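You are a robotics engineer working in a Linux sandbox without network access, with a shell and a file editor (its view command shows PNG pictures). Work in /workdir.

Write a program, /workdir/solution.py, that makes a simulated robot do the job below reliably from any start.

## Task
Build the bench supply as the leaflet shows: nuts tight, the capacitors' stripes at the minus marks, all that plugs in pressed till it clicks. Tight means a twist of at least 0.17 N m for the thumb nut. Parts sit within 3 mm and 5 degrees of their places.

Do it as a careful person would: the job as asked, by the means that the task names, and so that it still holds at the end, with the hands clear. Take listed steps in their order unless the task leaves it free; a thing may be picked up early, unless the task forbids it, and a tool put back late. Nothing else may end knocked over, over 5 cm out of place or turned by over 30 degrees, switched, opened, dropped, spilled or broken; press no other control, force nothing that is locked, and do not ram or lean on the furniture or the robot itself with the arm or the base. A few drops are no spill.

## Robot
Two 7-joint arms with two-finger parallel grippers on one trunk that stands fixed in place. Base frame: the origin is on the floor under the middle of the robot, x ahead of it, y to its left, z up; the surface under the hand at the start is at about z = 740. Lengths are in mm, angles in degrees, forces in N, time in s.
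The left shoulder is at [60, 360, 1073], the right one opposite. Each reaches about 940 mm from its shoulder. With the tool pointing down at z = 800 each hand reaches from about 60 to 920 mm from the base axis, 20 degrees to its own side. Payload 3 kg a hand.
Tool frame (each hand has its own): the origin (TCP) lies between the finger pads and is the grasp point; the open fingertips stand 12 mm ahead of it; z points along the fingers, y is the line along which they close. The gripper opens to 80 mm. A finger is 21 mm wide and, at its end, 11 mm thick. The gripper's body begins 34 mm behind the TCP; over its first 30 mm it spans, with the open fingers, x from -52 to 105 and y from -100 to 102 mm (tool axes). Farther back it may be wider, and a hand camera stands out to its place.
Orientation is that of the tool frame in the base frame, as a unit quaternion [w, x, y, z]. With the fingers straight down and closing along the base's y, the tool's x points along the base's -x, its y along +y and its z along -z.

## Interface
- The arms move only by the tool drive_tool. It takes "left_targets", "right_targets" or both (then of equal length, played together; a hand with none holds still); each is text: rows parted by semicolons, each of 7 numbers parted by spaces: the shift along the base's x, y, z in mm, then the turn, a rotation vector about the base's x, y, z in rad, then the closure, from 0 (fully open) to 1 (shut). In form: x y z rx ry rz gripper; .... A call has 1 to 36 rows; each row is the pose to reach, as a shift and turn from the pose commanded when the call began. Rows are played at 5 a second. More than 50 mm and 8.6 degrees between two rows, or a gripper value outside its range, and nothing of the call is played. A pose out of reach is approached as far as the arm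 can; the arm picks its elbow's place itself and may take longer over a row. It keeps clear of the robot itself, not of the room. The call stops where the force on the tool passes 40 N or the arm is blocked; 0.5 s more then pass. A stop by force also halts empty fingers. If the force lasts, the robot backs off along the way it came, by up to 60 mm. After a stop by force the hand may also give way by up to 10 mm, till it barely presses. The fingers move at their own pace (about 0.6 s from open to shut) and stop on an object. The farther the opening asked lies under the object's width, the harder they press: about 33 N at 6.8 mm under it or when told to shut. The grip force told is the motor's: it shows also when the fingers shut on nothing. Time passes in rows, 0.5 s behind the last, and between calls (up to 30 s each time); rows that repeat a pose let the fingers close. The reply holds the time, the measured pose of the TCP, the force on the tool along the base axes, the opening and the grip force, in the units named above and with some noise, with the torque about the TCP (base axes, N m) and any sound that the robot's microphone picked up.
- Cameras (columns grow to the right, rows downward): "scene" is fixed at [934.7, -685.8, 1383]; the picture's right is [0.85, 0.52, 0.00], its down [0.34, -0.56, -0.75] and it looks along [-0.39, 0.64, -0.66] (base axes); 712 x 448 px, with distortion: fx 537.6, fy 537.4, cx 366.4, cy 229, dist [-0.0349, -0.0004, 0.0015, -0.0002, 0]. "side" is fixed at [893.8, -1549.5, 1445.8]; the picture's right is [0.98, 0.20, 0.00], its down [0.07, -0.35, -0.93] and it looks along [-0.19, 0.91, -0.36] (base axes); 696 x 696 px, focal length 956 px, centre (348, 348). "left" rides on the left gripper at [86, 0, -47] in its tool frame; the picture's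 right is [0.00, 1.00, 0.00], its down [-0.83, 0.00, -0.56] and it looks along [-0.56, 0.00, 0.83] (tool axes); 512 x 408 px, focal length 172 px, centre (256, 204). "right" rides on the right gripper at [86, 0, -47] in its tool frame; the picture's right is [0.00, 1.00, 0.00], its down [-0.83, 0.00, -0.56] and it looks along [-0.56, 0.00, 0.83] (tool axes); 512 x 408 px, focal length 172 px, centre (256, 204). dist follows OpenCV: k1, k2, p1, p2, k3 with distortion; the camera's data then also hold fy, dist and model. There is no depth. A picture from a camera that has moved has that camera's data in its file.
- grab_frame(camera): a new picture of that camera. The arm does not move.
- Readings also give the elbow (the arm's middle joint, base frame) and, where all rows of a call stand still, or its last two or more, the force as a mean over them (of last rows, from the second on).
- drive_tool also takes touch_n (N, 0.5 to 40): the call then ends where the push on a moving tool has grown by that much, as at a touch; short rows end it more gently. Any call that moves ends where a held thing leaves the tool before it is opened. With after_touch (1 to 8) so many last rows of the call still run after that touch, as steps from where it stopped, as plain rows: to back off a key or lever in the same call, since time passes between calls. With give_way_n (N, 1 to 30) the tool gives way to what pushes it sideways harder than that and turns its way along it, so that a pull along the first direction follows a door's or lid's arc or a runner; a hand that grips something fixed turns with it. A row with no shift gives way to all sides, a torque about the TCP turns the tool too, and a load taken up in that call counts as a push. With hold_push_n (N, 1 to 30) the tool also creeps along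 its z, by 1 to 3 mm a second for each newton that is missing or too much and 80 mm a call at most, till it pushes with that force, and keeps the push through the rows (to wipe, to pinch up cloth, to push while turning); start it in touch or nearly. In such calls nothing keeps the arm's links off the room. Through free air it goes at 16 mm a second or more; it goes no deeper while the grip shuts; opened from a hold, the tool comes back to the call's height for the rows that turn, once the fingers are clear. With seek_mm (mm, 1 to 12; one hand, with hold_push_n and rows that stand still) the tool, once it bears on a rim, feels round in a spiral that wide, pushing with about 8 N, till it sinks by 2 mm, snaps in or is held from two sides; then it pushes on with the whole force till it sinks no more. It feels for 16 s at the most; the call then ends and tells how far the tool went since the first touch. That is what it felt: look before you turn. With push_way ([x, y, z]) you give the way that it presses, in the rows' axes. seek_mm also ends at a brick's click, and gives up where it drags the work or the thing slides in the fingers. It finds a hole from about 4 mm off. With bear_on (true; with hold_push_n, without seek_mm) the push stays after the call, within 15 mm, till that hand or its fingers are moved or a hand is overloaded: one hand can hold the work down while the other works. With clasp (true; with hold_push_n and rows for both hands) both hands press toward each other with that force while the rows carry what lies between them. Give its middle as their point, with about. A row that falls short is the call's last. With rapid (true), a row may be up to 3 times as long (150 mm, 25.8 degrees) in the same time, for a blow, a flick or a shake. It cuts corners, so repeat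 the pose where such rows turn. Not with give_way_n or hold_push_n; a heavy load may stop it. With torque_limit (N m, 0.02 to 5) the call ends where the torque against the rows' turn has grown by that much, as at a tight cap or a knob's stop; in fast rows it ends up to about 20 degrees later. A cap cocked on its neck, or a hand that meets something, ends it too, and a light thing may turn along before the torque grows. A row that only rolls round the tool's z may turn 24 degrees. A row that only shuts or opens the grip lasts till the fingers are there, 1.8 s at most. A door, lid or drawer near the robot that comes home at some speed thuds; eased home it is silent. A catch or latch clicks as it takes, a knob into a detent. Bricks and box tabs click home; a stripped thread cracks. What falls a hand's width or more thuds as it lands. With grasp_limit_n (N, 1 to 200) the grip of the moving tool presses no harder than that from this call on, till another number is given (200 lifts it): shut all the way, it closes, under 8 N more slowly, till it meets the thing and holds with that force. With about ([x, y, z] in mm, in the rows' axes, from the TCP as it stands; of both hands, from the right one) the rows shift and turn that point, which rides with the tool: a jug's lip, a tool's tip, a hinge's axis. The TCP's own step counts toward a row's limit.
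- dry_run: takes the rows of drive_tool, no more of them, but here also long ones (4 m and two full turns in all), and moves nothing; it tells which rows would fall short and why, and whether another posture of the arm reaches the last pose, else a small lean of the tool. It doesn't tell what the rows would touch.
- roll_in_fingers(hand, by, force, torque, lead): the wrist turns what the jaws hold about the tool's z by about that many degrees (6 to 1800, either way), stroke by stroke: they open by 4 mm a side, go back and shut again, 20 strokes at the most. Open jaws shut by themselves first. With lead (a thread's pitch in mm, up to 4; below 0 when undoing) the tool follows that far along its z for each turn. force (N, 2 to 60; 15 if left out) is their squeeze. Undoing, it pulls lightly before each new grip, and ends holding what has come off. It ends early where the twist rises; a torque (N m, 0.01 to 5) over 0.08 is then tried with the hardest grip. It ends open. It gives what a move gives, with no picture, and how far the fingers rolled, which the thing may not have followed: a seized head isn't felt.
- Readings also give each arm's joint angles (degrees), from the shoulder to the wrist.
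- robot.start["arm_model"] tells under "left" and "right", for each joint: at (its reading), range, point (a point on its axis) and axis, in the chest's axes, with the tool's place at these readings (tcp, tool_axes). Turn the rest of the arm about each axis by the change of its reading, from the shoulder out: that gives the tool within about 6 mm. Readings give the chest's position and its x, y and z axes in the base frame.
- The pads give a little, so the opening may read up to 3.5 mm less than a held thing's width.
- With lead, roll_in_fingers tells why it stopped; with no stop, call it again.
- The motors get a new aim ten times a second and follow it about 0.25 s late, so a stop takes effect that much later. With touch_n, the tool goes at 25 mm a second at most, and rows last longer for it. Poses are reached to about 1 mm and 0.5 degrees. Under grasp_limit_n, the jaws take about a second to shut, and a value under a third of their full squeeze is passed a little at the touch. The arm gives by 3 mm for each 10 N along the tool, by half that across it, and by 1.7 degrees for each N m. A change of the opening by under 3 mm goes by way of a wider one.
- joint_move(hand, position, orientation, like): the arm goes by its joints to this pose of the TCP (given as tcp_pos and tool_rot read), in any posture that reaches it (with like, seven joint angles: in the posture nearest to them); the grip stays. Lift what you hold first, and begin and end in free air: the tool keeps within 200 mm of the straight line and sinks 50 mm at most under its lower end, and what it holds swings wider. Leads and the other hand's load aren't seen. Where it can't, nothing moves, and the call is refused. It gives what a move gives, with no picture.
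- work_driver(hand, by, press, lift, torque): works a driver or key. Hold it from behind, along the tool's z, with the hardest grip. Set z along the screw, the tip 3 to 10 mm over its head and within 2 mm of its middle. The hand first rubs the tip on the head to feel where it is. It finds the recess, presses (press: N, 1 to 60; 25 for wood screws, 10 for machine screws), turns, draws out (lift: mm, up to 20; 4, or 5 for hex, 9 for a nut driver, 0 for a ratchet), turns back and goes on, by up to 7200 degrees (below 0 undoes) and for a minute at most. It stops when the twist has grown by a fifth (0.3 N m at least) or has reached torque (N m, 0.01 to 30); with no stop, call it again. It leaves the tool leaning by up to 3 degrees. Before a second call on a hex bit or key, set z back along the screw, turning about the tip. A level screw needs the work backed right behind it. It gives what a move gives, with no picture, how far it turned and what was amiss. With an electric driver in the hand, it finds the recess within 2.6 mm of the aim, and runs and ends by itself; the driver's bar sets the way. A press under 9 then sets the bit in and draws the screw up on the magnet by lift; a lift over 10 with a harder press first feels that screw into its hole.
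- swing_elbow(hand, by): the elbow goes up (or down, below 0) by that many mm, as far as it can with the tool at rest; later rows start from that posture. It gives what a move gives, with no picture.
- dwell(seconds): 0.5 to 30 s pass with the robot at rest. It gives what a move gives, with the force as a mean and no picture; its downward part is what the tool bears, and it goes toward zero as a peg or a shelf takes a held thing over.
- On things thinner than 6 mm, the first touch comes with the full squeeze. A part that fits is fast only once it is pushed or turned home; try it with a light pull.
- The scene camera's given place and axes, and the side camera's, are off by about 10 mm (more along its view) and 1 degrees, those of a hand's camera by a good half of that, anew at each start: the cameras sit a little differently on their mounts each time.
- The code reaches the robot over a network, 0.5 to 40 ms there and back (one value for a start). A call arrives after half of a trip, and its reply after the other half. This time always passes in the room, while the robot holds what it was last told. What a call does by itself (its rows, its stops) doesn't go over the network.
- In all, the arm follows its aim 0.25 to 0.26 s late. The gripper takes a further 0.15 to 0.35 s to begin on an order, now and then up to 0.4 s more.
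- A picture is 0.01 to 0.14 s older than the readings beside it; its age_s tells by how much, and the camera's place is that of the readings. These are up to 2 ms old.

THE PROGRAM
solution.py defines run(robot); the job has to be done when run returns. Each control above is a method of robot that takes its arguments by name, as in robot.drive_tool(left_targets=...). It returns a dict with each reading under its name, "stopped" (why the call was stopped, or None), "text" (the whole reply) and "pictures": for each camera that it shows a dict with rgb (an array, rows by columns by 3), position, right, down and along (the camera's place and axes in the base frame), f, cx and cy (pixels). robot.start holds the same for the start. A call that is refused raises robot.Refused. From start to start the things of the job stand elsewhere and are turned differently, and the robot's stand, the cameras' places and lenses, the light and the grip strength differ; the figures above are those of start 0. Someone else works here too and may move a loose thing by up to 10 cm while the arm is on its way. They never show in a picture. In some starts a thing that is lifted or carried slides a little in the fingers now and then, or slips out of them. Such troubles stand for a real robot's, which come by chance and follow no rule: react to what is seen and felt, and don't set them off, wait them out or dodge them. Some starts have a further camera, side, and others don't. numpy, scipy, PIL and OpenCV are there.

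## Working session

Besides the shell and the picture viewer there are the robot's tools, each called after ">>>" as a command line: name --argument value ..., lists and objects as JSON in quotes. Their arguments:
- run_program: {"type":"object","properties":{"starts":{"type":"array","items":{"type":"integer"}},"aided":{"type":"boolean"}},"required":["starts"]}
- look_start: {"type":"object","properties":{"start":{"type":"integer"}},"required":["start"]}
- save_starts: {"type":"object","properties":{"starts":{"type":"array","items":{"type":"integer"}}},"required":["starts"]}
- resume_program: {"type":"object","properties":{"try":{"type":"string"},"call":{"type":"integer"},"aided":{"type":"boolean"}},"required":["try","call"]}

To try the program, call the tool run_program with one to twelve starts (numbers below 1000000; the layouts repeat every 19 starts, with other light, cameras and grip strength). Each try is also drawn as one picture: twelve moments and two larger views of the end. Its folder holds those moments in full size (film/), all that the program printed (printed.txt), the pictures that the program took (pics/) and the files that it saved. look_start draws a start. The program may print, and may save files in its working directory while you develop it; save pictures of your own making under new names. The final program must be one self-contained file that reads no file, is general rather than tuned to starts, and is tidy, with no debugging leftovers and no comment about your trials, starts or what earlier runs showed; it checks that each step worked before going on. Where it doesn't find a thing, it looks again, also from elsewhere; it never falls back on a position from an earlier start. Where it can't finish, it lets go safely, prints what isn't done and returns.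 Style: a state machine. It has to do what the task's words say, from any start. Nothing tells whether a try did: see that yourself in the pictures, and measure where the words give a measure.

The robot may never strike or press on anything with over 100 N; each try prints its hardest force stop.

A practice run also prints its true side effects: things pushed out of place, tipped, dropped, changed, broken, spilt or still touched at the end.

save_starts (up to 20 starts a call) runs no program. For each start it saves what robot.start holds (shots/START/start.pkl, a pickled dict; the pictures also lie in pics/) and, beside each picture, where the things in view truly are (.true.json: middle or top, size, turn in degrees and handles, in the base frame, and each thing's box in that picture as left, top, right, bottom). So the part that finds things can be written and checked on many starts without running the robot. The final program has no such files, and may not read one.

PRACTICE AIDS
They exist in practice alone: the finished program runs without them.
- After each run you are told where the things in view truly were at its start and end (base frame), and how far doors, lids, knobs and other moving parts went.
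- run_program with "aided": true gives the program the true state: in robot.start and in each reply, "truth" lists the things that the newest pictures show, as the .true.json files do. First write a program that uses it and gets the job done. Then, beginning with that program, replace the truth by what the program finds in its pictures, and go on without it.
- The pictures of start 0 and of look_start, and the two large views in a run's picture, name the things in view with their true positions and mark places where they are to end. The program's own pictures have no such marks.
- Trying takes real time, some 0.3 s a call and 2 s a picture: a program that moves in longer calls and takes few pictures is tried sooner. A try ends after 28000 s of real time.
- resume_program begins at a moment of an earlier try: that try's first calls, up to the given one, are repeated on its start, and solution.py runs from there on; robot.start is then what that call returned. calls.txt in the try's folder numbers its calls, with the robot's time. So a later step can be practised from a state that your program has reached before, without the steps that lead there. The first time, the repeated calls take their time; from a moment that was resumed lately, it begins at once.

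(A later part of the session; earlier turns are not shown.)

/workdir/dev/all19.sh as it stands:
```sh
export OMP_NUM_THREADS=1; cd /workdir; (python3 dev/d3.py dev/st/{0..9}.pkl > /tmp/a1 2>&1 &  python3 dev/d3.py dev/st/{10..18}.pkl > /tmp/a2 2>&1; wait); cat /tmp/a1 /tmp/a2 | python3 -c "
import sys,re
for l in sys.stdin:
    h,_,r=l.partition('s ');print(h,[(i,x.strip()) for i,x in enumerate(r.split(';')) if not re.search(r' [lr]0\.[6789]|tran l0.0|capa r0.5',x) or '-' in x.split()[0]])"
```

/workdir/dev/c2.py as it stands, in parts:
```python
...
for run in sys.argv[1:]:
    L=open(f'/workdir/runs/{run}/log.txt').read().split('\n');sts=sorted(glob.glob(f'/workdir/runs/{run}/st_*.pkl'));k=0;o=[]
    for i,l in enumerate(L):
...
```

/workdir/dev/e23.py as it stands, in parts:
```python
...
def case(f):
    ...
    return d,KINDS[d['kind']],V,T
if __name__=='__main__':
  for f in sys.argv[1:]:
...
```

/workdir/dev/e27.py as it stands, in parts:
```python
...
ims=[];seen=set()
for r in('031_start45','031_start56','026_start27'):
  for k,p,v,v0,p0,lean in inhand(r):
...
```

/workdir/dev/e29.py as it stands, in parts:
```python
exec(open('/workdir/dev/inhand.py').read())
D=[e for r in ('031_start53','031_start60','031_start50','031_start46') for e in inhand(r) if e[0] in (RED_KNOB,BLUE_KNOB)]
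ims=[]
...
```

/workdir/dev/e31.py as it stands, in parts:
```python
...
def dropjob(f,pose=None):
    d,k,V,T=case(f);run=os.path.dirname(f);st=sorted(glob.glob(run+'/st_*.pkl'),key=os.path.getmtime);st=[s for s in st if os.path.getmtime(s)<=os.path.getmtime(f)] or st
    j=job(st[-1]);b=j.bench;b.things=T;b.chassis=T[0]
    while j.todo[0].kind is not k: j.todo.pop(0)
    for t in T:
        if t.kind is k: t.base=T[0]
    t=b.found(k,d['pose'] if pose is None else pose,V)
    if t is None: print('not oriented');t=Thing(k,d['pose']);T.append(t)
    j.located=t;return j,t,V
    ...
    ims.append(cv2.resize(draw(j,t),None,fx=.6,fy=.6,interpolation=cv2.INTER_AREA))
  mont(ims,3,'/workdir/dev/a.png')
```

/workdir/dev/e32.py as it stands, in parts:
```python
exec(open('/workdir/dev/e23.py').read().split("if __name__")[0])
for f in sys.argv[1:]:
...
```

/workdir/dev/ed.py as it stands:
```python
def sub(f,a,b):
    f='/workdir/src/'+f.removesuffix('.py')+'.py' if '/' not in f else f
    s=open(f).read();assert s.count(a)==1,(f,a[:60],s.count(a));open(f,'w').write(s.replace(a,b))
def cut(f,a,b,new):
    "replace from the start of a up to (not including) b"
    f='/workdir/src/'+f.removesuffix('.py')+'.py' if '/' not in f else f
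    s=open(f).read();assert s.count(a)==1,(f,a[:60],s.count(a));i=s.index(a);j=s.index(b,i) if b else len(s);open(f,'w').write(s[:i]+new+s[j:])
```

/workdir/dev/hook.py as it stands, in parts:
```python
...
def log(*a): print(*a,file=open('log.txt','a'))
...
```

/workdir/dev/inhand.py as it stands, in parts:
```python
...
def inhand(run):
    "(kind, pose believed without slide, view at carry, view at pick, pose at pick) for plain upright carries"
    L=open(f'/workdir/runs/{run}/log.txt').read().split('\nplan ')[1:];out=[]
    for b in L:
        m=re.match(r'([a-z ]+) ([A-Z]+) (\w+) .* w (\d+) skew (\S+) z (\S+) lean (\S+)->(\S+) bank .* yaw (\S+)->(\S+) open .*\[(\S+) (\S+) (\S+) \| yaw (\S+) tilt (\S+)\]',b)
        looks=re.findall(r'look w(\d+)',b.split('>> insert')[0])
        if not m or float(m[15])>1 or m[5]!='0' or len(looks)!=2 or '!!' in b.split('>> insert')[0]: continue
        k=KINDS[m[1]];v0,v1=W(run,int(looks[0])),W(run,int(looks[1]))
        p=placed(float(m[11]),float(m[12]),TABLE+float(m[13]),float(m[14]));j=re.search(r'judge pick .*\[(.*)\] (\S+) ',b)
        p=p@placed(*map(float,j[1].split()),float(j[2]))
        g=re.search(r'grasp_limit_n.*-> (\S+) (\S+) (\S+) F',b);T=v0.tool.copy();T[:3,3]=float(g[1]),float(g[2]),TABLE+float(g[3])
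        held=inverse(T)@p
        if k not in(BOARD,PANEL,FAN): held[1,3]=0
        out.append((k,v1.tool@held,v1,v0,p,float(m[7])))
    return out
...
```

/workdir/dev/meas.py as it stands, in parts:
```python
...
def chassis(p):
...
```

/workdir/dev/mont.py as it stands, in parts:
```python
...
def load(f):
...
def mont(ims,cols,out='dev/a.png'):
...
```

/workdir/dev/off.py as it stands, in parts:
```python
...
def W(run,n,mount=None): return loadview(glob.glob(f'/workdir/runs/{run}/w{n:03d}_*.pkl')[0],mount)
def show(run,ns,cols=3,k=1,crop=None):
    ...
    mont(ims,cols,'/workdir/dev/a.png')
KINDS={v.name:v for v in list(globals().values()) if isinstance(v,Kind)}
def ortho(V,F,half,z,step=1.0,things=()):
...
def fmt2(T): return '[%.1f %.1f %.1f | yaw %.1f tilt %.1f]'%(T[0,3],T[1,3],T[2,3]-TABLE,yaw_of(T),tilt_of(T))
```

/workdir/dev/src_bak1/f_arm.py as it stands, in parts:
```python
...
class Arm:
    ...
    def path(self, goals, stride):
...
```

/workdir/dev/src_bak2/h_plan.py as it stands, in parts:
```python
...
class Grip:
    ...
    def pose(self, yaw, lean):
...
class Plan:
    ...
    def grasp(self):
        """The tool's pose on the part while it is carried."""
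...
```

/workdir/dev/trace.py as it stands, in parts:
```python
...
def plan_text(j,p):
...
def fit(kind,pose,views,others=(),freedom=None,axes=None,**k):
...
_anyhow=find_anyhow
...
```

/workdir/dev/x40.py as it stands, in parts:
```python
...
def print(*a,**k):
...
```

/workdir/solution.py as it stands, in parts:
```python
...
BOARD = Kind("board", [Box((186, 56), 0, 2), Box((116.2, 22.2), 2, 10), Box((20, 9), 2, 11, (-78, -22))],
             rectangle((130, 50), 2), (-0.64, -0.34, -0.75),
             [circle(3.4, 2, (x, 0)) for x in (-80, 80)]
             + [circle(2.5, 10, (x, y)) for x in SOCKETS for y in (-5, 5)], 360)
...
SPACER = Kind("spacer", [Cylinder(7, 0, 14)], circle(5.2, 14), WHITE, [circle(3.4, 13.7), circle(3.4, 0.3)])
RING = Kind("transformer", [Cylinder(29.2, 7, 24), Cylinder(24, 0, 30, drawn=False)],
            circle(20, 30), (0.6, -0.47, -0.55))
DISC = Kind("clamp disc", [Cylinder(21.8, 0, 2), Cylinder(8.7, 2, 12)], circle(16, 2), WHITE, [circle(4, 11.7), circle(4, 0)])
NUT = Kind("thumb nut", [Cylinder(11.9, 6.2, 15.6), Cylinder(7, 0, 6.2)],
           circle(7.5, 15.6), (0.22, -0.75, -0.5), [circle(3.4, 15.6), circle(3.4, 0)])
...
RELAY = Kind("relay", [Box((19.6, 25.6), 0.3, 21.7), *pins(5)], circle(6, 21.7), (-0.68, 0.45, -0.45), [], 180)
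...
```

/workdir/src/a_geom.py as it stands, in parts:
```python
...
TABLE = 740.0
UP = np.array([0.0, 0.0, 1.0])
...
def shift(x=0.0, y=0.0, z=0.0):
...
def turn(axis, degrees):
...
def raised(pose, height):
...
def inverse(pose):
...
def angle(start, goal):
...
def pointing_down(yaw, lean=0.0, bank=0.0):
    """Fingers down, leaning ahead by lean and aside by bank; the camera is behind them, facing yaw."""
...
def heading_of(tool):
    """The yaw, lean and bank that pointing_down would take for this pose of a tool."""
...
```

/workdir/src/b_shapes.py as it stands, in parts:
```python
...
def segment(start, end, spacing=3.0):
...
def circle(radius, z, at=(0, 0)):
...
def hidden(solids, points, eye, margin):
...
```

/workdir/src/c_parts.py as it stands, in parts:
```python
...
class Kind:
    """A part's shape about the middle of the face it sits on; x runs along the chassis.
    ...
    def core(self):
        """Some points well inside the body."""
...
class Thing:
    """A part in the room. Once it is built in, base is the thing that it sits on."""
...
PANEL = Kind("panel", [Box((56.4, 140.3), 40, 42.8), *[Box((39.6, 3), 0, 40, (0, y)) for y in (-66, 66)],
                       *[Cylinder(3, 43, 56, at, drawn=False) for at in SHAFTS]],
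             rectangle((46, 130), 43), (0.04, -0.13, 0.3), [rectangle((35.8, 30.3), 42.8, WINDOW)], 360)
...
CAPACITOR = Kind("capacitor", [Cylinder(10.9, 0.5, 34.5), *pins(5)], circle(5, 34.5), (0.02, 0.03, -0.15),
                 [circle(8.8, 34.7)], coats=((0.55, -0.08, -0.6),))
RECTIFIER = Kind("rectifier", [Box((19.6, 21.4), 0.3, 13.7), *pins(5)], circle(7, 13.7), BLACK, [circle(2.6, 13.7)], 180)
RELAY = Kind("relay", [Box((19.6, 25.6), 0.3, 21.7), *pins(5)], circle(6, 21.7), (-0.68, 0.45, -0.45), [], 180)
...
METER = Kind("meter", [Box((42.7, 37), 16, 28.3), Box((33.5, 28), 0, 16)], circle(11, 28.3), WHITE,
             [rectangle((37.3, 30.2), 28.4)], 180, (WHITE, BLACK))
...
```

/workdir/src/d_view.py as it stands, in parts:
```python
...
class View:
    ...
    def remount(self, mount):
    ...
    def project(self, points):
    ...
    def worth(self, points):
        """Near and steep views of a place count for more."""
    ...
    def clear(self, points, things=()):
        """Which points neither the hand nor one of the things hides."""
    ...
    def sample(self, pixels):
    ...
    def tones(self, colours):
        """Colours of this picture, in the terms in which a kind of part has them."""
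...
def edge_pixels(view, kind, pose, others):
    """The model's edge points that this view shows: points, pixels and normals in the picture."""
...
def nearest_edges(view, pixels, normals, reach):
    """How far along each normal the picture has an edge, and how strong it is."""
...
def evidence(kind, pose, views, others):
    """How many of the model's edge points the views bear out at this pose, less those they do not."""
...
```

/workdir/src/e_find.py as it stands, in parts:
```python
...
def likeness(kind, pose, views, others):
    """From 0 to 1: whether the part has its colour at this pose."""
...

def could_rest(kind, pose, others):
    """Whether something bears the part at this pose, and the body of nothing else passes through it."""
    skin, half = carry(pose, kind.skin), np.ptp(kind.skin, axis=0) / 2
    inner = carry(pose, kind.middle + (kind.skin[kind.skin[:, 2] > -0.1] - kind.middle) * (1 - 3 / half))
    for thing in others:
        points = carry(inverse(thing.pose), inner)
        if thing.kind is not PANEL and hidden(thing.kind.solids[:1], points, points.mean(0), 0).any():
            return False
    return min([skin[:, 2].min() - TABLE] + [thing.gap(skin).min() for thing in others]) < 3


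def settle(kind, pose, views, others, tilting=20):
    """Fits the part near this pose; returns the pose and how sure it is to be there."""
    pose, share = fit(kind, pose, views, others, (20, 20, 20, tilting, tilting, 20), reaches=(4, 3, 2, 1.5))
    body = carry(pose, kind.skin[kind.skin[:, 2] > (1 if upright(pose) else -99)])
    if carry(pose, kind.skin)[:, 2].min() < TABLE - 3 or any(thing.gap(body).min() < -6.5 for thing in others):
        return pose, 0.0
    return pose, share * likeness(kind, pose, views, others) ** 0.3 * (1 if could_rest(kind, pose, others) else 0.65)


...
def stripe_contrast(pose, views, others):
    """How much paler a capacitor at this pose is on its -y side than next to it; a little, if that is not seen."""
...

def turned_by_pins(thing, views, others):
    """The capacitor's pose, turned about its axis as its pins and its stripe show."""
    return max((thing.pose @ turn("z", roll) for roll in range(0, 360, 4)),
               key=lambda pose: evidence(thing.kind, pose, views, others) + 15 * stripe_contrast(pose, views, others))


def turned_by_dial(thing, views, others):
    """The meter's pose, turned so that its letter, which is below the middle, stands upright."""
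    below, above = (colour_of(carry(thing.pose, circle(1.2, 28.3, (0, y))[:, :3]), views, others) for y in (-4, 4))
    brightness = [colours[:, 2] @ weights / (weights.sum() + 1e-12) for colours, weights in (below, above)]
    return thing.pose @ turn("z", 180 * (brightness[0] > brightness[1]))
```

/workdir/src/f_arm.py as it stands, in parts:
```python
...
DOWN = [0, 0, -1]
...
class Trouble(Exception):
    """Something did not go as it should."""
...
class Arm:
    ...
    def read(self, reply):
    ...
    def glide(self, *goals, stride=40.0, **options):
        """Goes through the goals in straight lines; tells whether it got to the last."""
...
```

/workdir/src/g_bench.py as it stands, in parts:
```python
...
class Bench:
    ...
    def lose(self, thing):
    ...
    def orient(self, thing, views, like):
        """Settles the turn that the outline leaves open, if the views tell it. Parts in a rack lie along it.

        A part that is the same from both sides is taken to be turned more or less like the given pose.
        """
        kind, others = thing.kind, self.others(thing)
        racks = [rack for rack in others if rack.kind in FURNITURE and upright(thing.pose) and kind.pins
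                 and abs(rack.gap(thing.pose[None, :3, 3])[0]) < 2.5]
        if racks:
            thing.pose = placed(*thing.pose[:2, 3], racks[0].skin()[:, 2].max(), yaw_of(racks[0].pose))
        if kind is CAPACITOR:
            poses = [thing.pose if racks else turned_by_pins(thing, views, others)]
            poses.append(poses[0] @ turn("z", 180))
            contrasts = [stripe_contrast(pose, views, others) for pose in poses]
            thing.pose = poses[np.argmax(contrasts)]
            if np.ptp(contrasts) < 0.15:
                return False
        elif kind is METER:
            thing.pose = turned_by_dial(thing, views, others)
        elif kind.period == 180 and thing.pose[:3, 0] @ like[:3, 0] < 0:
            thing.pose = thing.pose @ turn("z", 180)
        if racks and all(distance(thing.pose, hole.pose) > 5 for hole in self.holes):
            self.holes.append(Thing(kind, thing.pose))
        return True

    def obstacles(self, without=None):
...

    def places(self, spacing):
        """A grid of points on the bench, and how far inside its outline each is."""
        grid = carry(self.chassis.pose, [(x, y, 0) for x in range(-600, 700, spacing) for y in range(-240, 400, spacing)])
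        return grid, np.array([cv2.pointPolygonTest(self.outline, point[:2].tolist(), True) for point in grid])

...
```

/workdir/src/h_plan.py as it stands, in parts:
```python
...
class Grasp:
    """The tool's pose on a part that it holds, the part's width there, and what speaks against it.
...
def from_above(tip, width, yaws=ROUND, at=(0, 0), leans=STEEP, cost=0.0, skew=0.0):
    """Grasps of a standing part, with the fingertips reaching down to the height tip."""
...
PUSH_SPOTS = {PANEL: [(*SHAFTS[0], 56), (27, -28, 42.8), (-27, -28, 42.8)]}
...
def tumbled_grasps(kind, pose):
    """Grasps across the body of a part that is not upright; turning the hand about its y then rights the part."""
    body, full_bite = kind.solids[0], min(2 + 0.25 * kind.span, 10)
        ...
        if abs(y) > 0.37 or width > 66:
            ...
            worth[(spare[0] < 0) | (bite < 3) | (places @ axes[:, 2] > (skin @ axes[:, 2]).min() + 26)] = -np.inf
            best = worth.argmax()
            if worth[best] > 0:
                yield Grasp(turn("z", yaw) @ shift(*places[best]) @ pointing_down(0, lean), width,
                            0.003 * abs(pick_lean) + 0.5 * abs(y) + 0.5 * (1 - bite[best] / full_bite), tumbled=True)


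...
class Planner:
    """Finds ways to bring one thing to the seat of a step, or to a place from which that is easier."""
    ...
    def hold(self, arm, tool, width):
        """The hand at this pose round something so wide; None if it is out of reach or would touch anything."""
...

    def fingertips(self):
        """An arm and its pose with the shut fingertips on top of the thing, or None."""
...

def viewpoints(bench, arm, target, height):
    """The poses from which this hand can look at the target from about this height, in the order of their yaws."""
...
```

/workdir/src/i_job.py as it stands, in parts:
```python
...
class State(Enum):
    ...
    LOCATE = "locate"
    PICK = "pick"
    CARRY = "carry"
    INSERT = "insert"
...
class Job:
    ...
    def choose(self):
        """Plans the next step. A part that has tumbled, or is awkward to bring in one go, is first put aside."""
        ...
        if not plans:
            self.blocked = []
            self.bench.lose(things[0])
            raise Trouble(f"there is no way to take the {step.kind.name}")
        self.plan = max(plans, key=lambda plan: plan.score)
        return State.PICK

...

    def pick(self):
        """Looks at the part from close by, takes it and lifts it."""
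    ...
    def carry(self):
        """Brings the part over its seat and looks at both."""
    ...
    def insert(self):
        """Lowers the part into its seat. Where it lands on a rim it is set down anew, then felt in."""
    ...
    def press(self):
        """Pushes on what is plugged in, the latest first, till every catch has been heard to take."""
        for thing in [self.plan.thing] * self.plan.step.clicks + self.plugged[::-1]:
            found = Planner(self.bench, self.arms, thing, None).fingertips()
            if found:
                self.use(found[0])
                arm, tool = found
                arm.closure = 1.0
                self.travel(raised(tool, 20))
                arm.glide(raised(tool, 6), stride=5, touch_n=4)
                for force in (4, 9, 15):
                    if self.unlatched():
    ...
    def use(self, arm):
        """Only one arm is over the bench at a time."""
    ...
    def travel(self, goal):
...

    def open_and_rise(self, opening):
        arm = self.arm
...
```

```bash
cd /workdir && cat > dev/e33.py <<'E'
exec(open('/workdir/dev/e23.py').read().split("if __name__")[0])
for f in ('runs/032_start102/any_w044.pkl','runs/032_start102/any_w040.pkl','runs/032_start102/any_w052.pkl','runs/032_start100/any_w044.pkl'):
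    d,k,V,T=case(f);p0=d['pose'];res=[];c=carry(p0,k.middle)
    for a in range(0,360,45):
      for t in (0,15):
        p=shift(*c)@turn('z',a)@turn('x',t)@turn('z',-a)@shift(*-c)@p0
        p,q=settle(k,p,V,T);res.append((q,p))
    q,p=max(res,key=lambda e:e[0]);print(f,fmt2(p),'q %.2f'%q,'share %.2f like %.2f rest %s'%(fit(k,p,V,T,reaches=(1.5,))[1],likeness(k,p,V,T),could_rest(k,p,T)),np.round(sorted(r[0] for r in res),2))
    for v in V: print('    ',np.median(v.tones(v.sample(v.project(carry(p,k.core))[None])[0]),0).round(2))
# stripe geometry
import itertools
C=[]
for run in ('031_start39','031_start45','031_start50','028_start21'):
    S=pickle.load(open(sorted(glob.glob(f'runs/{run}/st_*.pkl'))[0],'rb'));T=[Thing(KINDS[n],p) for n,p,_ in S['things']]
    V=[]
    for n in range(1,10):
        v=W(run,n);v.remount(S['mounts']['right']);V.append(v)
    L=open(f'runs/{run}/log.txt').read()
    for t in T:
        if t.kind is CAPACITOR: C.append((t,[o for o in T if o is not t],V))
for a in range(15,50,3):
    out=[]
    for r in (10.9,11.3,11.7):
        s=0
        for t,O,V in C:
            k=replace(CAPACITOR,marks=[segment((i*r*math.sin(math.radians(a)),-r*math.cos(math.radians(a)),z),(i*r*math.sin(math.radians(a)),-r*math.cos(math.radians(a)),z+16),1) for i in(-1,1) for z in(1,17)])
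            s+=evidence(k,t.pose,V,O)-evidence(replace(k,marks=[]),t.pose,V,O)
        out.append(round(s))
    print(a,out)
E
OMP_NUM_THREADS=1 python3 dev/e33.py
```

```text
runs/032_start102/any_w044.pkl [494.5 9.3 23.3 | yaw 70.4 tilt 160.6] q 0.47 share 0.72 like 1.00 rest False [0.38 0.46 0.46 0.46 0.46 0.46 0.46 0.46 0.46 0.46 0.46 0.46 0.46 0.46
 0.46 0.47]
     [ 0.05  0.01 -0.44]
     [ 0.04  0.02 -0.39]
     [ 0.03  0.07 -0.79]
     [ 0.03  0.01 -0.21]
runs/032_start102/any_w040.pkl [494.8 9.4 23.4 | yaw 25.0 tilt 159.2] q 0.52 share 0.79 like 1.00 rest False [0.32 0.33 0.51 0.51 0.51 0.51 0.51 0.51 0.51 0.51 0.51 0.51 0.51 0.51
 0.52 0.52]
     [ 0.03  0.02 -0.58]
     [ 0.05 -0.12  0.25]
     [ 0.02 -0.01 -0.16]
     [ 0.03  0.01 -0.27]
runs/032_start102/any_w052.pkl [494.7 9.4 23.4 | yaw 141.5 tilt 160.4] q 0.48 share 0.72 like 1.00 rest False [0.33 0.44 0.45 0.46 0.46 0.46 0.46 0.46 0.46 0.46 0.46 0.46 0.46 0.46
 0.46 0.48]
     [ 0.05  0.01 -0.44]
     [ 0.04  0.02 -0.39]
     [ 0.03  0.07 -0.81]
     [ 0.03  0.01 -0.22]
runs/032_start100/any_w044.pkl [528.7 52.7 12.0 | yaw -172.1 tilt 179.6] q 0.59 share 0.90 like 1.00 rest False [0.58 0.58 0.59 0.59 0.59 0.59 0.59 0.59 0.59 0.59 0.59 0.59 0.59 0.59
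 0.59 0.59]
     [ 0.02  0.01 -0.14]
     [ 0.02  0.06 -0.63]
     [ 0.02 -0.   -0.12]
     [ 0.02  0.   -0.13]
15 [6, -4, -23]
18 [-55, -64, -20]
21 [-23, -6, -61]
24 [206, 246, 150]
27 [494, 515, 428]
30 [484, 519, 418]
33 [346, 431, 332]
36 [42, 108, 60]
39 [-53, 90, -14]
42 [31, 192, 63]
45 [65, 220, 185]
48 [124, 248, 178]
```

```bash
cd /workdir && python3 - <<'E'
import sys;sys.path.insert(0,'dev')
from ed import *
cut('e_find.py','def could_rest','def settle','''def could_rest(kind, pose, others):
    """Whether something bears the part at this pose, and the body of nothing else passes through it."""
    skin, body = carry(pose, kind.skin), carry(pose, kind.skin[kind.skin[:, 2] > -0.1])
    inward = body.mean(0) - body
    inner = body + 2 * inward / np.linalg.norm(inward, axis=1, keepdims=True) + 2 * UP
    for thing in others:
        points = carry(inverse(thing.pose), inner)
        if thing.kind is not PANEL and hidden(thing.kind.solids[:1], points, points.mean(0), 0).any():
            return False
    return min([skin[:, 2].min() - TABLE] + [thing.gap(skin).min() for thing in others]) < 3


''')
cut('e_find.py','def turned_by_pins','def turned_by_dial','''def turned_by_stripe(thing, views, others):
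    """The capacitor's pose, end for end and about its axis, as its stripe and its pins show."""
    middle = shift(*thing.kind.core.mean(0))
    frames = [thing.pose @ middle @ turn("x", flip) @ turn("z", roll) for flip in (0, 180) for roll in range(0, 360, 20)]
    poses = [fit(STRIPED, frame @ inverse(middle), views, others, (3, 3, 3, 3, 3, 10), frame, (3, 2, 1.5))[0]
             for frame in frames]
    return max(poses, key=lambda pose: evidence(STRIPED, pose, views, others) + 40 * stripe_contrast(pose, views, others))


''')
sub('c_parts.py','''RECTIFIER = Kind(''','''STRIPED = replace(CAPACITOR, marks=CAPACITOR.marks + [segment((x, -9.7, 1), (x, -9.7, 34), 2) for x in (-5.4, 5.4)])
RECTIFIER = Kind(''')
cut('g_bench.py','        if kind is CAPACITOR:\n','        elif kind is METER','''        if kind is CAPACITOR and racks:
            contrasts = [stripe_contrast(thing.pose @ turn("z", yaw), views, others) for yaw in (0, 180)]
            thing.pose = thing.pose @ turn("z", 180 * np.argmax(contrasts))
            if np.ptp(contrasts) < 0.15:
                return False
        elif kind is CAPACITOR:
            thing.pose = turned_by_stripe(thing, views, others)
''')
sub('h_plan.py','''            best = worth.argmax()
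            if worth[best] > 0:
                yield Grasp(turn("z", yaw) @ shift(*places[best]) @ pointing_down(0, lean), width,
                            0.003 * abs(pick_lean) + 0.5 * abs(y) + 0.5 * (1 - bite[best] / full_bite), tumbled=True)
''','''            for best in {np.where(spare[0] >= least, worth, -np.inf).argmax() for least in (0, 3.5, 8)}:
                if worth[best] > 0:
                    cost = 0.003 * abs(pick_lean) + 0.5 * abs(y) + 0.5 * (1 - bite[best] / full_bite)
                    yield Grasp(turn("z", yaw) @ shift(*places[best]) @ pointing_down(0, lean), width, cost, tumbled=True)
''')
cut('h_plan.py','    def fingertips(self):','def viewpoints','''    def fingertips(self, spots, way=(0, 0, 0)):
        """An arm and its pose with the shut fingertips on one of the spots, free to go this way from there; or None."""
        for spot, lean, arm in itertools.product(spots, (0, -17, -31), self.arms):
            options = []
            for tool in (shift(*spot) @ grasp.pose for grasp in from_above(0, 0, leans=(lean,))):
                first = self.hold(arm, tool, 0)
                if first and first.ease > -0.1 and self.hold(arm, shift(*way) @ tool, 0):
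                    options.append((first.ease - angle(tool, arm.pose) / 360, tool))
            if options:
                return arm, max(options, key=lambda option: option[0])[1]
        return None

    def push(self):
        """An arm and its pose for pushing the thing home, or None."""
        top = max(self.kind.solids, key=lambda solid: solid.high)
        return self.fingertips(carry(self.thing.pose, PUSH_SPOTS.get(self.kind, [(*top.at, top.high)])))

    def drag(self):
        """An arm, its pose on top of the thing and the way by which to drag that into the open; or None."""
        skin = self.thing.skin()
        walls = KDTree(self.obstacles[self.obstacles[:, 2] > skin[:, 2].min() + 4][:, :2])
        others = [other for other in self.bench.others(self.thing) if other.gap(skin).min() < 45]

        def gap(way):
            return min([other.gap(skin + way + 2 * UP).min() for other in others], default=0)

        def gain(way):
            return min(walls.query((skin + way)[:, :2])[0].min(), 25) - 0.1 * np.linalg.norm(way)

        ways = [turn("z", yaw)[:3, 0] * length for yaw in range(0, 360, 15) for length in (20, 40)]
        ways = [way for way in ways if self.bench.inside(skin.mean(0) + way) > min(self.bench.inside(skin.mean(0)), 0)
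                and min(gap(share * way) for share in (0.25, 0.5, 0.75, 1)) > min(gap(0 * way), 0) - 1.5]
        top = skin[skin[:, 2] > skin[:, 2].max() - 1.5].mean(0)
        for way in sorted(ways, key=gain, reverse=True)[:6]:
            found = self.fingertips([top + ahead * way / np.linalg.norm(way) for ahead in (0, 7)], way)
            if found:
                return *found, way
        return None


''')
sub('g_bench.py','''    def places(self, spacing):''','''    def inside(self, point):
        """How far the point is inside the outline of the bench."""
        return cv2.pointPolygonTest(self.outline, point[:2].tolist(), True)

    def places(self, spacing):''')
sub('g_bench.py','np.array([cv2.pointPolygonTest(self.outline, point[:2].tolist(), True) for point in grid])','np.array([self.inside(point) for point in grid])')
sub('i_job.py','thing, None).fingertips()','thing, None).push()')
sub('i_job.py','''    PICK = "pick"
''','''    DRAG = "drag"
    PICK = "pick"
''')
sub('i_job.py','''            self.blocked = []
            self.bench.lose(things[0])
''','''            self.blocked = []
            if self.located in things:
                return State.DRAG
            self.bench.lose(things[0])
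''')
sub('i_job.py','''    def pick(self):''','''    def drag(self):
        """Drags a part that the fingers cannot get round into the open, under the shut fingertips."""
        thing = self.located
        found = Planner(self.bench, self.arms, thing, None).drag()
        if found:
            arm, tool, way = found
            self.touch(arm, tool)
            arm.press(4, 12)
            arm.glide(shift(*way) @ arm.pose, stride=3, touch_n=10, hold_push_n=4, push_way=DOWN)
            arm.glide(raised(arm.pose, 30), stride=10)
        self.bench.lose(thing)
        raise Trouble(f"the {thing.kind.name} could not be taken as it lay")

    def pick(self):''')
sub('i_job.py','''                self.use(found[0])
                arm, tool = found
                arm.closure = 1.0
                self.travel(raised(tool, 20))
                arm.glide(raised(tool, 6), stride=5, touch_n=4)
''','''                arm, tool = found
                self.touch(arm, tool)
''')
sub('i_job.py','''    def open_and_rise(self''','''    def touch(self, arm, tool):
        """Brings the shut fingertips to just above this pose."""
        self.use(arm)
        arm.closure = 1.0
        self.travel(raised(tool, 20))
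        arm.glide(raised(tool, 6), stride=5, touch_n=4)

    def open_and_rise(self''')
E
cat > dev/e34.py <<'E'
# relocate + choose (+drag) on drop cases
exec(open('/workdir/dev/e31.py').read().rsplit("if __name__",1)[0])
ims=[]
for f in sys.argv[1:]:
    d,k,V,T=case(f);t0=time.time()
    p,q=_anyhow(k,V,d['target'],d['reach'],T,d.get('hint',T[0].pose))
    j,t,V=dropjob(f,p);print(f,k.name,'was',fmt2(d['pose']),'%.2f'%d['q'],'now',fmt2(t.pose),'%.2f'%q,'%.0fs'%(time.time()-t0));t0=time.time()
    j.bench.missing=lambda:[]
    s=j.choose()
    if s is State.PICK: print('    ',plan_text(j,j.plan),'%.0fs'%(time.time()-t0))
    r=Planner(j.bench,j.arms,t,None).drag() if s is State.DRAG or os.environ.get('DRAG') else None
    if r: print('     drag',r[0].side,heading_of(r[1]).round(),(r[2]@j.bench.chassis.pose[:3,:3]).round(),'%.0fs'%(time.time()-t0))
    elif s is State.DRAG: print('     NO DRAG')
    for v in V[:4]:
        k=STRIPED if k is CAPACITOR else k;p=t.pose
        c=v.project(carry(p,k.middle));r=int(k.span*v.focal/np.linalg.norm(v.eye-carry(p,k.middle))*1.5)+4
        s=220/(2*r);M=np.array([[s,0,110-s*c[0]],[0,s,110-s*c[1]]]);im=cv2.warpAffine(v.rgb[...,::-1],M,(220,220),flags=cv2.INTER_CUBIC)
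        for a in edge_pixels(v,k,p,j.bench.others(t))[1]: cv2.circle(im,tuple((M@np.r_[a[:2],1]).round().astype(int).tolist()),1,(255,0,255),-1)
        im=im[::-1,::-1].copy();cv2.putText(im,v.name,(3,14),0,.5,(0,255,255),1);ims.append(im)
mont(ims,4,'/workdir/dev/a.png')
E
DRAG=1 OMP_NUM_THREADS=1 python3 dev/e34.py runs/032_start100/any_w044.pkl runs/032_start102/any_w044.pkl runs/032_start101/any_w117.pkl runs/032_start103/any_w095.pkl runs/028_start34/any_w049.pkl
```

```text
runs/032_start100/any_w044.pkl clamp disc was [528.7 52.7 12.0 | yaw -9.5 tilt 180.0] 0.57 now [528.7 52.7 12.0 | yaw 0.0 tilt 180.0] 0.87 9s
     clamp disc REST left score -2.68 ease 0.01/1.00 w 44 skew 0 z -10 lean 31->0 bank -0 yaw -64->0 open 56/56 cost 0.32 [528.7 52.7 12.0 | yaw 0.0 tilt 180.0] 47s
     drag left [-60.   0.   0.] [-22. -33.   0.] 47s
runs/032_start102/any_w044.pkl clamp disc was [494.3 9.3 22.1 | yaw -166.0 tilt 180.0] 0.49 now [494.6 9.6 23.4 | yaw 73.7 tilt 159.0] 0.73 8s
     clamp disc REST left score -2.66 ease 0.42/1.00 w 44 skew 0 z -8 lean -0->25 bank 0 yaw 45->30 open 56/56 cost 0.19 [494.6 9.6 23.4 | yaw 73.7 tilt 159.0] 54s
     drag left [40.  0.  0.] [-36.  18.   0.] 55sTraceback (most recent call last):
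  File "/workdir/dev/e34.py", line 7, in <module>
    j,t,V=dropjob(f,p);print(f,k.name,'was',fmt2(d['pose']),'%.2f'%d['q'],'now',fmt2(t.pose),'%.2f'%q,'%.0fs'%(time.time()-t0));t0=time.time()
          ~~~~~~~^^^^^
  File "<string>", line 7, in dropjob
IndexError: list index out of range
```

```bash
cd /workdir && sed -i 's/j=job(st\[-1\])/j=job(sorted(st)[0]);j.todo=leaflet_steps()/' dev/e31.py && DRAG=1 OMP_NUM_THREADS=1 python3 dev/e34.py runs/032_start102/any_w044.pkl runs/032_start101/any_w117.pkl runs/032_start103/any_w095.pkl runs/028_start34/any_w049.pkl
```

```text
runs/032_start102/any_w044.pkl clamp disc was [494.3 9.3 22.1 | yaw -166.0 tilt 180.0] 0.49 now [494.6 9.6 23.4 | yaw 73.7 tilt 159.0] 0.73 9s
     clamp disc REST left score -2.66 ease 0.42/1.00 w 44 skew 0 z -8 lean -0->25 bank 0 yaw 45->30 open 56/56 cost 0.19 [494.6 9.6 23.4 | yaw 73.7 tilt 159.0] 58s
     drag left [40.  0.  0.] [-36.  18.   0.] 59sTraceback (most recent call last):
  File "/workdir/dev/e34.py", line 7, in <module>
    j,t,V=dropjob(f,p);print(f,k.name,'was',fmt2(d['pose']),'%.2f'%d['q'],'now',fmt2(t.pose),'%.2f'%q,'%.0fs'%(time.time()-t0));t0=time.time()
          ~~~~~~~^^^^^
  File "<string>", line 7, in dropjob
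IndexError: list index out of range
```

```bash
cd /workdir && python3 - <<'E'
import pickle
d=pickle.load(open('runs/032_start101/any_w117.pkl','rb'));print(d['kind'],[n for n,p in d['things']])
E
sed -n 1,12p dev/e31.py | cut -c1-220
```

```text
capacitor ['chassis', 'board', 'panel', 'transformer', 'heat sink', 'relay', 'fuse carrier', 'capacitor', 'rectifier', 'meter', 'fan', 'red knob', 'blue knob', 'high rack', 'low rack', 'test rig', "board's stand", 'spacer', 'spacer', 'clamp disc', 'thumb nut', 'thumb nut', 'thumb nut']
# planner on a located drop case
exec(open('/workdir/dev/d3.py').read().split("if __name__")[0])
exec(open('/workdir/dev/e23.py').read().split("if __name__")[0].split('\n',1)[1])
def dropjob(f,pose=None):
    d,k,V,T=case(f);run=os.path.dirname(f);st=sorted(glob.glob(run+'/st_*.pkl'),key=os.path.getmtime);st=[s for s in st if os.path.getmtime(s)<=os.path.getmtime(f)] or st
    j=job(sorted(st)[0]);j.todo=leaflet_steps();b=j.bench;b.things=T;b.chassis=T[0]
    while j.todo[0].kind is not k: j.todo.pop(0)
    for t in T:
        if t.kind is k: t.base=T[0]
    t=b.found(k,d['pose'] if pose is None else pose,V)
    if t is None: print('not oriented');t=Thing(k,d['pose']);T.append(t)
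    j.located=t;return j,t,V
```

```bash
cd /workdir && sed -i 's/if isinstance(v,Kind)}/if isinstance(v,Kind) and v is not STRIPED}/' dev/off.py dev/trace.py && DRAG=1 OMP_NUM_THREADS=1 python3 dev/e34.py runs/032_start101/any_w117.pkl runs/032_start103/any_w095.pkl runs/032_start103/any_w120.pkl runs/028_start34/any_w049.pkl
```

```text
Traceback (most recent call last):
  File "/workdir/dev/e34.py", line 7, in <module>
    j,t,V=dropjob(f,p);print(f,k.name,'was',fmt2(d['pose']),'%.2f'%d['q'],'now',fmt2(t.pose),'%.2f'%q,'%.0fs'%(time.time()-t0));t0=time.time()
          ~~~~~~~^^^^^
  File "<string>", line 10, in dropjob
  File "/workdir/src/g_bench.py", line 124, in found
    if not self.orient(thing, views, before):
           ~~~~~~~~~~~^^^^^^^^^^^^^^^^^^^^^^
  File "/workdir/src/g_bench.py", line 145, in orient
    thing.pose = turned_by_stripe(thing, views, others)
                 ~~~~~~~~~~~~~~~~^^^^^^^^^^^^^^^^^^^^^^
  File "/workdir/src/e_find.py", line 273, in turned_by_stripe
    poses = [fit(STRIPED, frame @ inverse(middle), views, others, (3, 3, 3, 3, 3, 10), frame, (3, 2, 1.5))[0]
             ~~~^^^^^^^^^^^^^^^^^^^^^^^^^^^^^^^^^^^^^^^^^^^^^^^^^^^^^^^^^^^^^^^^^^^^^^^^^^^^^^^^^^^^^^^^^^
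TypeError: fit() takes from 3 to 6 positional arguments but 7 were given
```

```bash
cd /workdir && sed -i 's/(3, 3, 3, 3, 3, 10), frame, (3, 2, 1.5))/(3, 3, 3, 3, 3, 10), frame, reaches=(3, 2, 1.5))/' src/e_find.py && DRAG=1 OMP_NUM_THREADS=1 python3 dev/e34.py runs/032_start101/any_w117.pkl runs/032_start103/any_w095.pkl runs/032_start103/any_w120.pkl runs/028_start34/any_w049.pkl
```

```text
runs/032_start101/any_w117.pkl capacitor was [749.3 -294.7 21.3 | yaw 5.0 tilt 90.0] 0.67 now [749.2 -294.6 21.8 | yaw -31.1 tilt 90.8] 0.67 9s
     capacitor REST right score -0.14 ease 0.46/1.00 w 22 skew 0 z 30 lean -0->0 bank -0 yaw 134->210 open 34/34 cost 0.15 [749.2 -294.6 21.8 | yaw -31.1 tilt 90.8] 52s
     drag right [30.  0.  0.] [ -5. -19.   0.] 53s
runs/032_start103/any_w095.pkl capacitor was [612.5 -135.9 17.9 | yaw 156.6 tilt 90.0] 0.64 now [612.3 -135.9 18.8 | yaw -69.3 tilt 91.1] 0.64 8s
     capacitor REST left score -1.12 ease 0.11/1.00 w 22 skew 0 z 14 lean 0->0 bank -0 yaw -51->-180 open 27/34 cost 0.00 [612.3 -135.9 18.8 | yaw -69.3 tilt 91.1] 12s
     drag left [-0.  0.  0.] [16. 12.  0.] 12s
runs/032_start103/any_w120.pkl capacitor was [612.0 -136.3 17.7 | yaw 112.4 tilt 90.0] 0.67 now [612.4 -136.2 18.5 | yaw -70.4 tilt 91.3] 0.62 8s
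     capacitor REST left score -1.12 ease 0.08/1.00 w 22 skew 0 z 14 lean -0->0 bank -0 yaw -232->-210 open 27/34 cost 0.00 [612.4 -136.2 18.5 | yaw -70.4 tilt 91.3] 13s
     drag left [-0.  0.  0.] [16. 12.  0.] 14s
runs/028_start34/any_w049.pkl thumb nut was [583.4 -11.7 13.9 | yaw -130.0 tilt 53.3] 0.63 now [583.3 -11.6 14.0 | yaw 103.7 tilt 51.5] 0.82 7s
     drag left [-80.   0.   0.] [ 16. -12.   0.] 1s
```

View /workdir/dev/a.png

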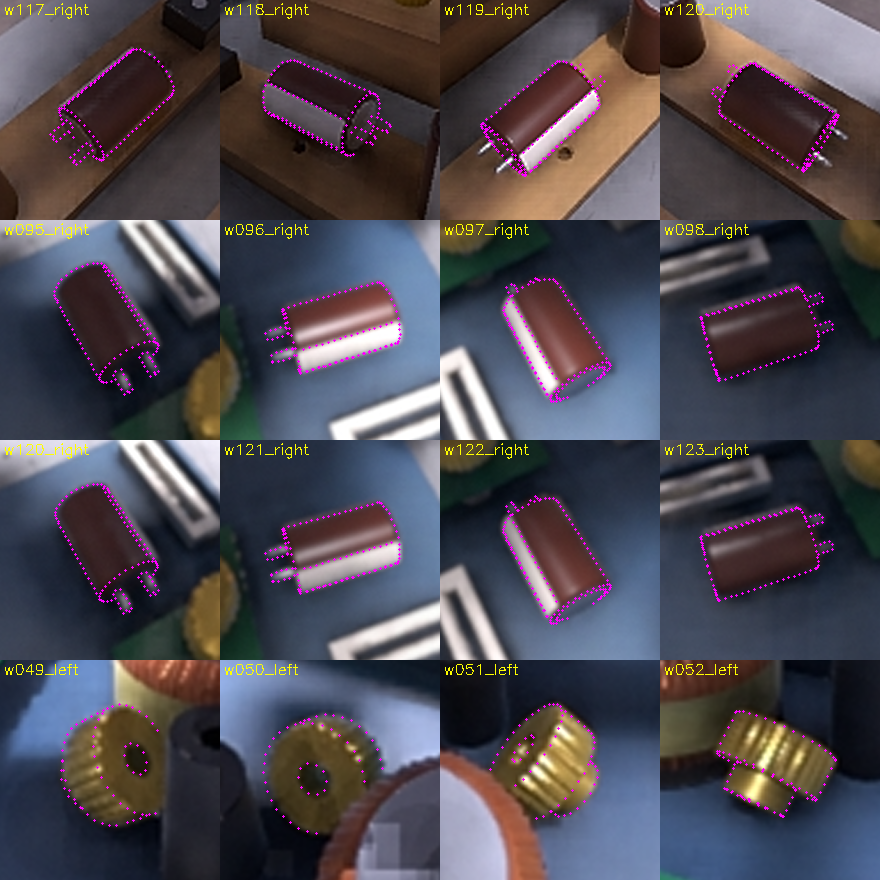

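```bash
cd /workdir && cat > dev/e35.py <<'E'
exec(open('/workdir/dev/e23.py').read().split("if __name__")[0])
def parts(pose,V,T):
    out=[]
    for v in V:
        pts,px,n=edge_pixels(v,STRIPED,pose,T)
        e,s=nearest_edges(v,px,n,1.5);out+=list(zip(pts[:,2],np.hypot(pts[:,0],pts[:,1]),np.abs(e)<.8,s))
    z,r,ok,s=np.array(out).T;o=''
    for nm,m in(('pin',z<0.1),('top',z>34.6),('rest',(z>=.1)&(z<=34.6))):
        o+=' %s n%d b%.0f w%.0f'%(nm,m.sum(),((ok*(s>10.5))[m]-.45).sum(),((ok*np.clip((s-8)/25,0,1))[m]-.3).sum())
    return o
def pinridge(pose,V,T):
    tot=[]
    P=carry(pose,[(0,y,z) for y in(-5,5) for z in(-2,-3.5,-5)])
    for v in V:
        ok=v.clear(P,T+[Thing(replace(CAPACITOR,solids=CAPACITOR.solids[:1]),pose)])
        side=np.cross(pose[:3,2],v.eye-P[0]);side*=2.8/np.linalg.norm(side)
        c=[np.log(v.sample(v.project(P+k*side)[None])[0].clip(0)+15) for k in(0,-1,1)]
        tot+=list(np.minimum(*[np.linalg.norm(c[0]-x,axis=1) for x in c[1:]])[ok])
    return np.mean(tot) if tot else -1
for f in sys.argv[1:]:
    d,k,V,T=case(f);p0=d['pose'];m=shift(*k.core.mean(0));print(f)
    for flip in (0,180):
        F=[p0@m@turn('x',flip)@turn('z',r) for r in range(0,360,20)]
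        P=[fit(STRIPED,fr@inverse(m),V,T,(3,3,3,3,3,10),fr,reaches=(3,2,1.5))[0] for fr in F]
        S=[(evidence(STRIPED,p,V,T),stripe_contrast(p,V,T),p) for p in P]
        for e,c,p in sorted(S,key=lambda s:-s[0]-40*s[1])[:2]: print('  ',flip,'e %.0f c %.2f'%(e,c),fmt2(p),'rollz %.2f'%p[2,1],parts(p,V,T),'ridge %.2f'%pinridge(p,V,T))
E
OMP_NUM_THREADS=1 python3 dev/e35.py runs/032_start101/any_w11[37].pkl runs/032_start101/any_w130.pkl runs/032_start103/any_w{091,095,107,116}.pkl
```

```text
runs/032_start101/any_w113.pkl
   0 e 119 c 0.86 [749.8 -294.9 21.7 | yaw -29.8 tilt 89.4] rollz -0.26  pin n3 b-0 w0 top n104 b3 w5 rest n326 b118 w161 ridge -1.00
   0 e 114 c 0.86 [749.7 -294.8 21.7 | yaw -30.0 tilt 89.2] rollz -0.26  pin n3 b-0 w0 top n104 b-1 w3 rest n330 b116 w160 ridge -1.00
   180 e 119 c 0.87 [725.1 -270.2 22.0 | yaw -61.7 tilt 90.1] rollz -0.29  pin n101 b3 w14 top n0 b0 w0 rest n322 b113 w157 ridge 2.47
   180 e 105 c 0.86 [725.4 -270.2 22.0 | yaw -60.1 tilt 90.2] rollz -0.25  pin n102 b-3 w7 top n0 b0 w0 rest n322 b108 w150 ridge 2.22
runs/032_start101/any_w117.pkl
   0 e 157 c 0.62 [749.2 -294.6 21.8 | yaw -31.1 tilt 90.8] rollz -0.25  pin n74 b-10 w-13 top n52 b16 w13 rest n399 b151 w193 ridge 0.13
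   0 e 156 c 0.62 [749.2 -294.6 21.8 | yaw -31.0 tilt 90.9] rollz -0.25  pin n74 b-10 w-13 top n52 b16 w13 rest n399 b150 w192 ridge 0.13
   180 e 155 c 0.63 [724.9 -269.8 21.3 | yaw -60.3 tilt 89.3] rollz -0.25  pin n65 b-2 w3 top n52 b17 w22 rest n401 b142 w186 ridge 1.05
   180 e 152 c 0.63 [724.9 -269.7 21.3 | yaw -60.5 tilt 89.4] rollz -0.26  pin n65 b-3 w3 top n52 b17 w22 rest n401 b140 w184 ridge 1.07
runs/032_start101/any_w130.pkl
   0 e 84 c 0.30 [751.5 -292.7 20.5 | yaw 164.1 tilt 87.7] rollz 0.52  pin n35 b1 w-2 top n22 b5 w6 rest n214 b78 w104 ridge 0.07
   0 e 81 c 0.30 [751.9 -292.8 20.1 | yaw 151.0 tilt 89.2] rollz 0.28  pin n44 b-1 w0 top n8 b1 w2 rest n233 b82 w109 ridge 0.07
   180 e 102 c 0.30 [727.3 -268.2 20.4 | yaw 102.6 tilt 90.1] rollz 0.53  pin n67 b10 w19 top n18 b5 w8 rest n199 b84 w109 ridge 0.74
   180 e 91 c 0.30 [727.4 -268.1 20.4 | yaw 117.6 tilt 90.4] rollz 0.29  pin n71 b8 w18 top n18 b5 w8 rest n237 b78 w108 ridge 0.76
runs/032_start103/any_w091.pkl
   0 e 84 c 0.75 [612.6 -136.3 19.4 | yaw -68.5 tilt 91.1] rollz -0.29  pin n62 b1 w10 top n0 b0 w0 rest n311 b83 w113 ridge 1.44
   0 e 81 c 0.75 [612.7 -136.3 19.2 | yaw -68.3 tilt 90.5] rollz -0.29  pin n62 b0 w9 top n0 b0 w0 rest n309 b81 w110 ridge 1.31
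   180 e 73 c 0.75 [634.5 -163.9 18.8 | yaw -34.9 tilt 89.3] rollz -0.29  pin n2 b0 w0 top n78 b-12 w-6 rest n310 b86 w114 ridge -1.00
   180 e 72 c 0.75 [634.4 -163.8 18.8 | yaw -34.8 tilt 89.2] rollz -0.29  pin n2 b0 w0 top n78 b-11 w-5 rest n310 b82 w109 ridge -1.00
runs/032_start103/any_w095.pkl
   0 e 127 c 0.42 [612.3 -135.9 18.8 | yaw -69.3 tilt 91.1] rollz -0.31  pin n80 b9 w12 top n39 b11 w8 rest n386 b105 w119 ridge 1.19
   0 e 108 c 0.47 [612.5 -136.1 17.4 | yaw -84.1 tilt 88.7] rollz -0.54  pin n76 b-0 w8 top n46 b21 w15 rest n399 b86 w100 ridge 0.81
   180 e 79 c 0.43 [634.2 -163.5 18.2 | yaw -33.8 tilt 90.2] rollz -0.31  pin n73 b-22 w-17 top n44 b-5 w-3 rest n387 b105 w119 ridge 0.03
   180 e 64 c 0.47 [634.3 -163.4 18.2 | yaw -19.1 tilt 91.4] rollz -0.54  pin n75 b-22 w-17 top n42 b-6 w-3 rest n402 b92 w102 ridge 0.02
runs/032_start103/any_w107.pkl
   0 e 100 c 0.45 [611.9 -136.1 19.6 | yaw -70.9 tilt 92.6] rollz -0.31  pin n58 b7 w8 top n58 b-2 w-1 rest n368 b93 w78 ridge 0.61
   0 e 86 c 0.42 [611.9 -136.1 20.1 | yaw -76.0 tilt 93.2] rollz -0.40  pin n54 b-1 w1 top n60 b-1 w-2 rest n388 b89 w82 ridge 0.65
   180 e 63 c 0.43 [633.3 -163.7 18.1 | yaw -33.6 tilt 88.1] rollz -0.31  pin n89 b-30 w-23 top n25 b6 w6 rest n366 b85 w69 ridge 0.07
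   180 e 37 c 0.50 [633.2 -163.7 17.7 | yaw -17.8 tilt 87.7] rollz -0.56  pin n89 b-28 w-22 top n24 b4 w5 rest n385 b61 w44 ridge 0.06
runs/032_start103/any_w116.pkl
   0 e 64 c 0.30 [613.1 -134.5 19.4 | yaw 113.7 tilt 90.0] rollz 0.20  pin n0 b0 w0 top n104 b36 w28 rest n257 b28 w5 ridge -1.00
   0 e 60 c 0.30 [613.1 -134.6 19.6 | yaw 107.5 tilt 90.1] rollz 0.31  pin n0 b0 w0 top n104 b35 w28 rest n261 b26 w5 ridge -1.00
   180 e 4 c 0.30 [633.2 -162.3 19.6 | yaw -171.5 tilt 91.3] rollz 0.88  pin n99 b-41 w-28 top n0 b0 w0 rest n226 b45 w20 ridge 0.07
   180 e 3 c 0.30 [632.4 -162.5 17.8 | yaw -37.3 tilt 87.4] rollz -0.30  pin n102 b-42 w-29 top n0 b0 w0 rest n249 b47 w43 ridge 0.10
```

```bash
cd /workdir && python3 - <<'E'
import sys;sys.path.insert(0,'dev')
from ed import *
sub('e_find.py','def turned_by_stripe','''def pin_contrast(pose, views, others):
    """Up to 1: how much a capacitor's pins at this pose stand out; a little, if they are not seen."""
    points, contrasts = carry(pose, [(0, y, z) for y in (-5, 5) for z in (-2, -3.5, -5)]), [0.3]
    body = Thing(replace(CAPACITOR, solids=CAPACITOR.solids[:1]), pose)
    for view in views:
        side = np.cross(pose[:3, 2], view.eye - points[0])
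        lines = points + np.outer((-2.8, 0, 2.8), side / np.linalg.norm(side))[:, None]
        steps = np.diff(np.log(view.sample(view.project(lines)).clip(0) + 15), axis=0)
        contrasts += list(np.linalg.norm(steps, axis=2).min(0)[view.clear(points, [*others, body])])
    return min(np.mean(contrasts), 1)


def turned_by_stripe''')
sub('e_find.py','''    return max(poses, key=lambda pose: evidence(STRIPED, pose, views, others) + 40 * stripe_contrast(pose, views, others))
''','''    return max(poses, key=lambda pose: evidence(STRIPED, pose, views, others)
               + 40 * stripe_contrast(pose, views, others) + 40 * pin_contrast(pose, views, others))
''')
E
cat > dev/e36.py <<'E'
exec(open('/workdir/dev/e23.py').read().split("if __name__")[0])
for f in sys.argv[1:]:
    d,k,V,T=case(f);p=turned_by_stripe(Thing(k,d['pose']),V,T);print(f,fmt2(p),'%.2f'%p[2,1])
E
OMP_NUM_THREADS=1 python3 dev/e36.py runs/032_start101/any_w11[37].pkl runs/032_start101/any_w130.pkl runs/032_start103/any_w{091,095,107,116}.pkl; bash dev/all19.sh
```

```text
runs/032_start101/any_w113.pkl [725.1 -270.2 22.0 | yaw -61.7 tilt 90.1] -0.29
runs/032_start101/any_w117.pkl [724.9 -269.8 21.3 | yaw -60.3 tilt 89.3] -0.25
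runs/032_start101/any_w130.pkl [727.3 -268.2 20.4 | yaw 102.6 tilt 90.1] 0.53
runs/032_start103/any_w091.pkl [612.6 -136.3 19.4 | yaw -68.5 tilt 91.1] -0.29
runs/032_start103/any_w095.pkl [612.3 -135.9 18.8 | yaw -69.3 tilt 91.1] -0.31
runs/032_start103/any_w107.pkl [611.9 -136.1 19.6 | yaw -70.9 tilt 92.6] -0.31
runs/032_start103/any_w116.pkl [613.1 -134.5 19.4 | yaw 113.7 tilt 90.0] 0.20
0 15 [(18, 'blue r0.18/-31')]
1 22 [(14, 'REST-fan r0.03/-38w12'), (17, 'mete r0.58/24'), (19, 'blue r-0.13/-43')]
2 16 [(14, 'REST-fan r0.17/17w12'), (19, 'blue r0.00/-31')]
3 13 [(18, 'blue r-0.12/-43')]
4 8 []
5 10 [(14, 'REST-fan r0.42/-38w41')]
6 10 []
7 13 [(14, 'REST-fan r-0.16/-43w12')]
8 9 [(14, 'REST-fan r-0.49/-48w12')]
9 10 [(14, 'REST-fan r0.53/-24w41')]
10 9 []
11 12 [(14, 'REST-fan r0.08/-48w12'), (19, 'blue r0.51/-24')]
12 15 [(14, 'REST-fan r0.18/-43w12'), (19, 'blue r-0.37/-48')]
13 15 [(14, 'REST-fan r-0.16/-43w12')]
14 10 []
15 14 [(14, 'REST-fan r0.52/24w12'), (19, 'blue r-0.14/-48')]
16 16 [(14, 'REST-fan r0.46/-31w41'), (19, 'blue r0.55')]
17 16 [(14, 'REST-fan r-0.38/-48w12'), (19, 'blue r0.37/-31')]
18 10 [(14, 'REST-fan r-0.23/-48w12')]
```

```bash
cd /workdir && cat > dev/x41.py <<'E'
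DROP_P={RING:.0,BOARD:.0,PANEL:.6,SPACER:.0,DISC:.7,NUT:.2,RELAY:.5,CAPACITOR:.6}
E
python3 dev/mk.py hook trace x41 x40 && python3 -c "import ast;ast.parse(open('solution.py').read())"
```

```text
(no output)
```

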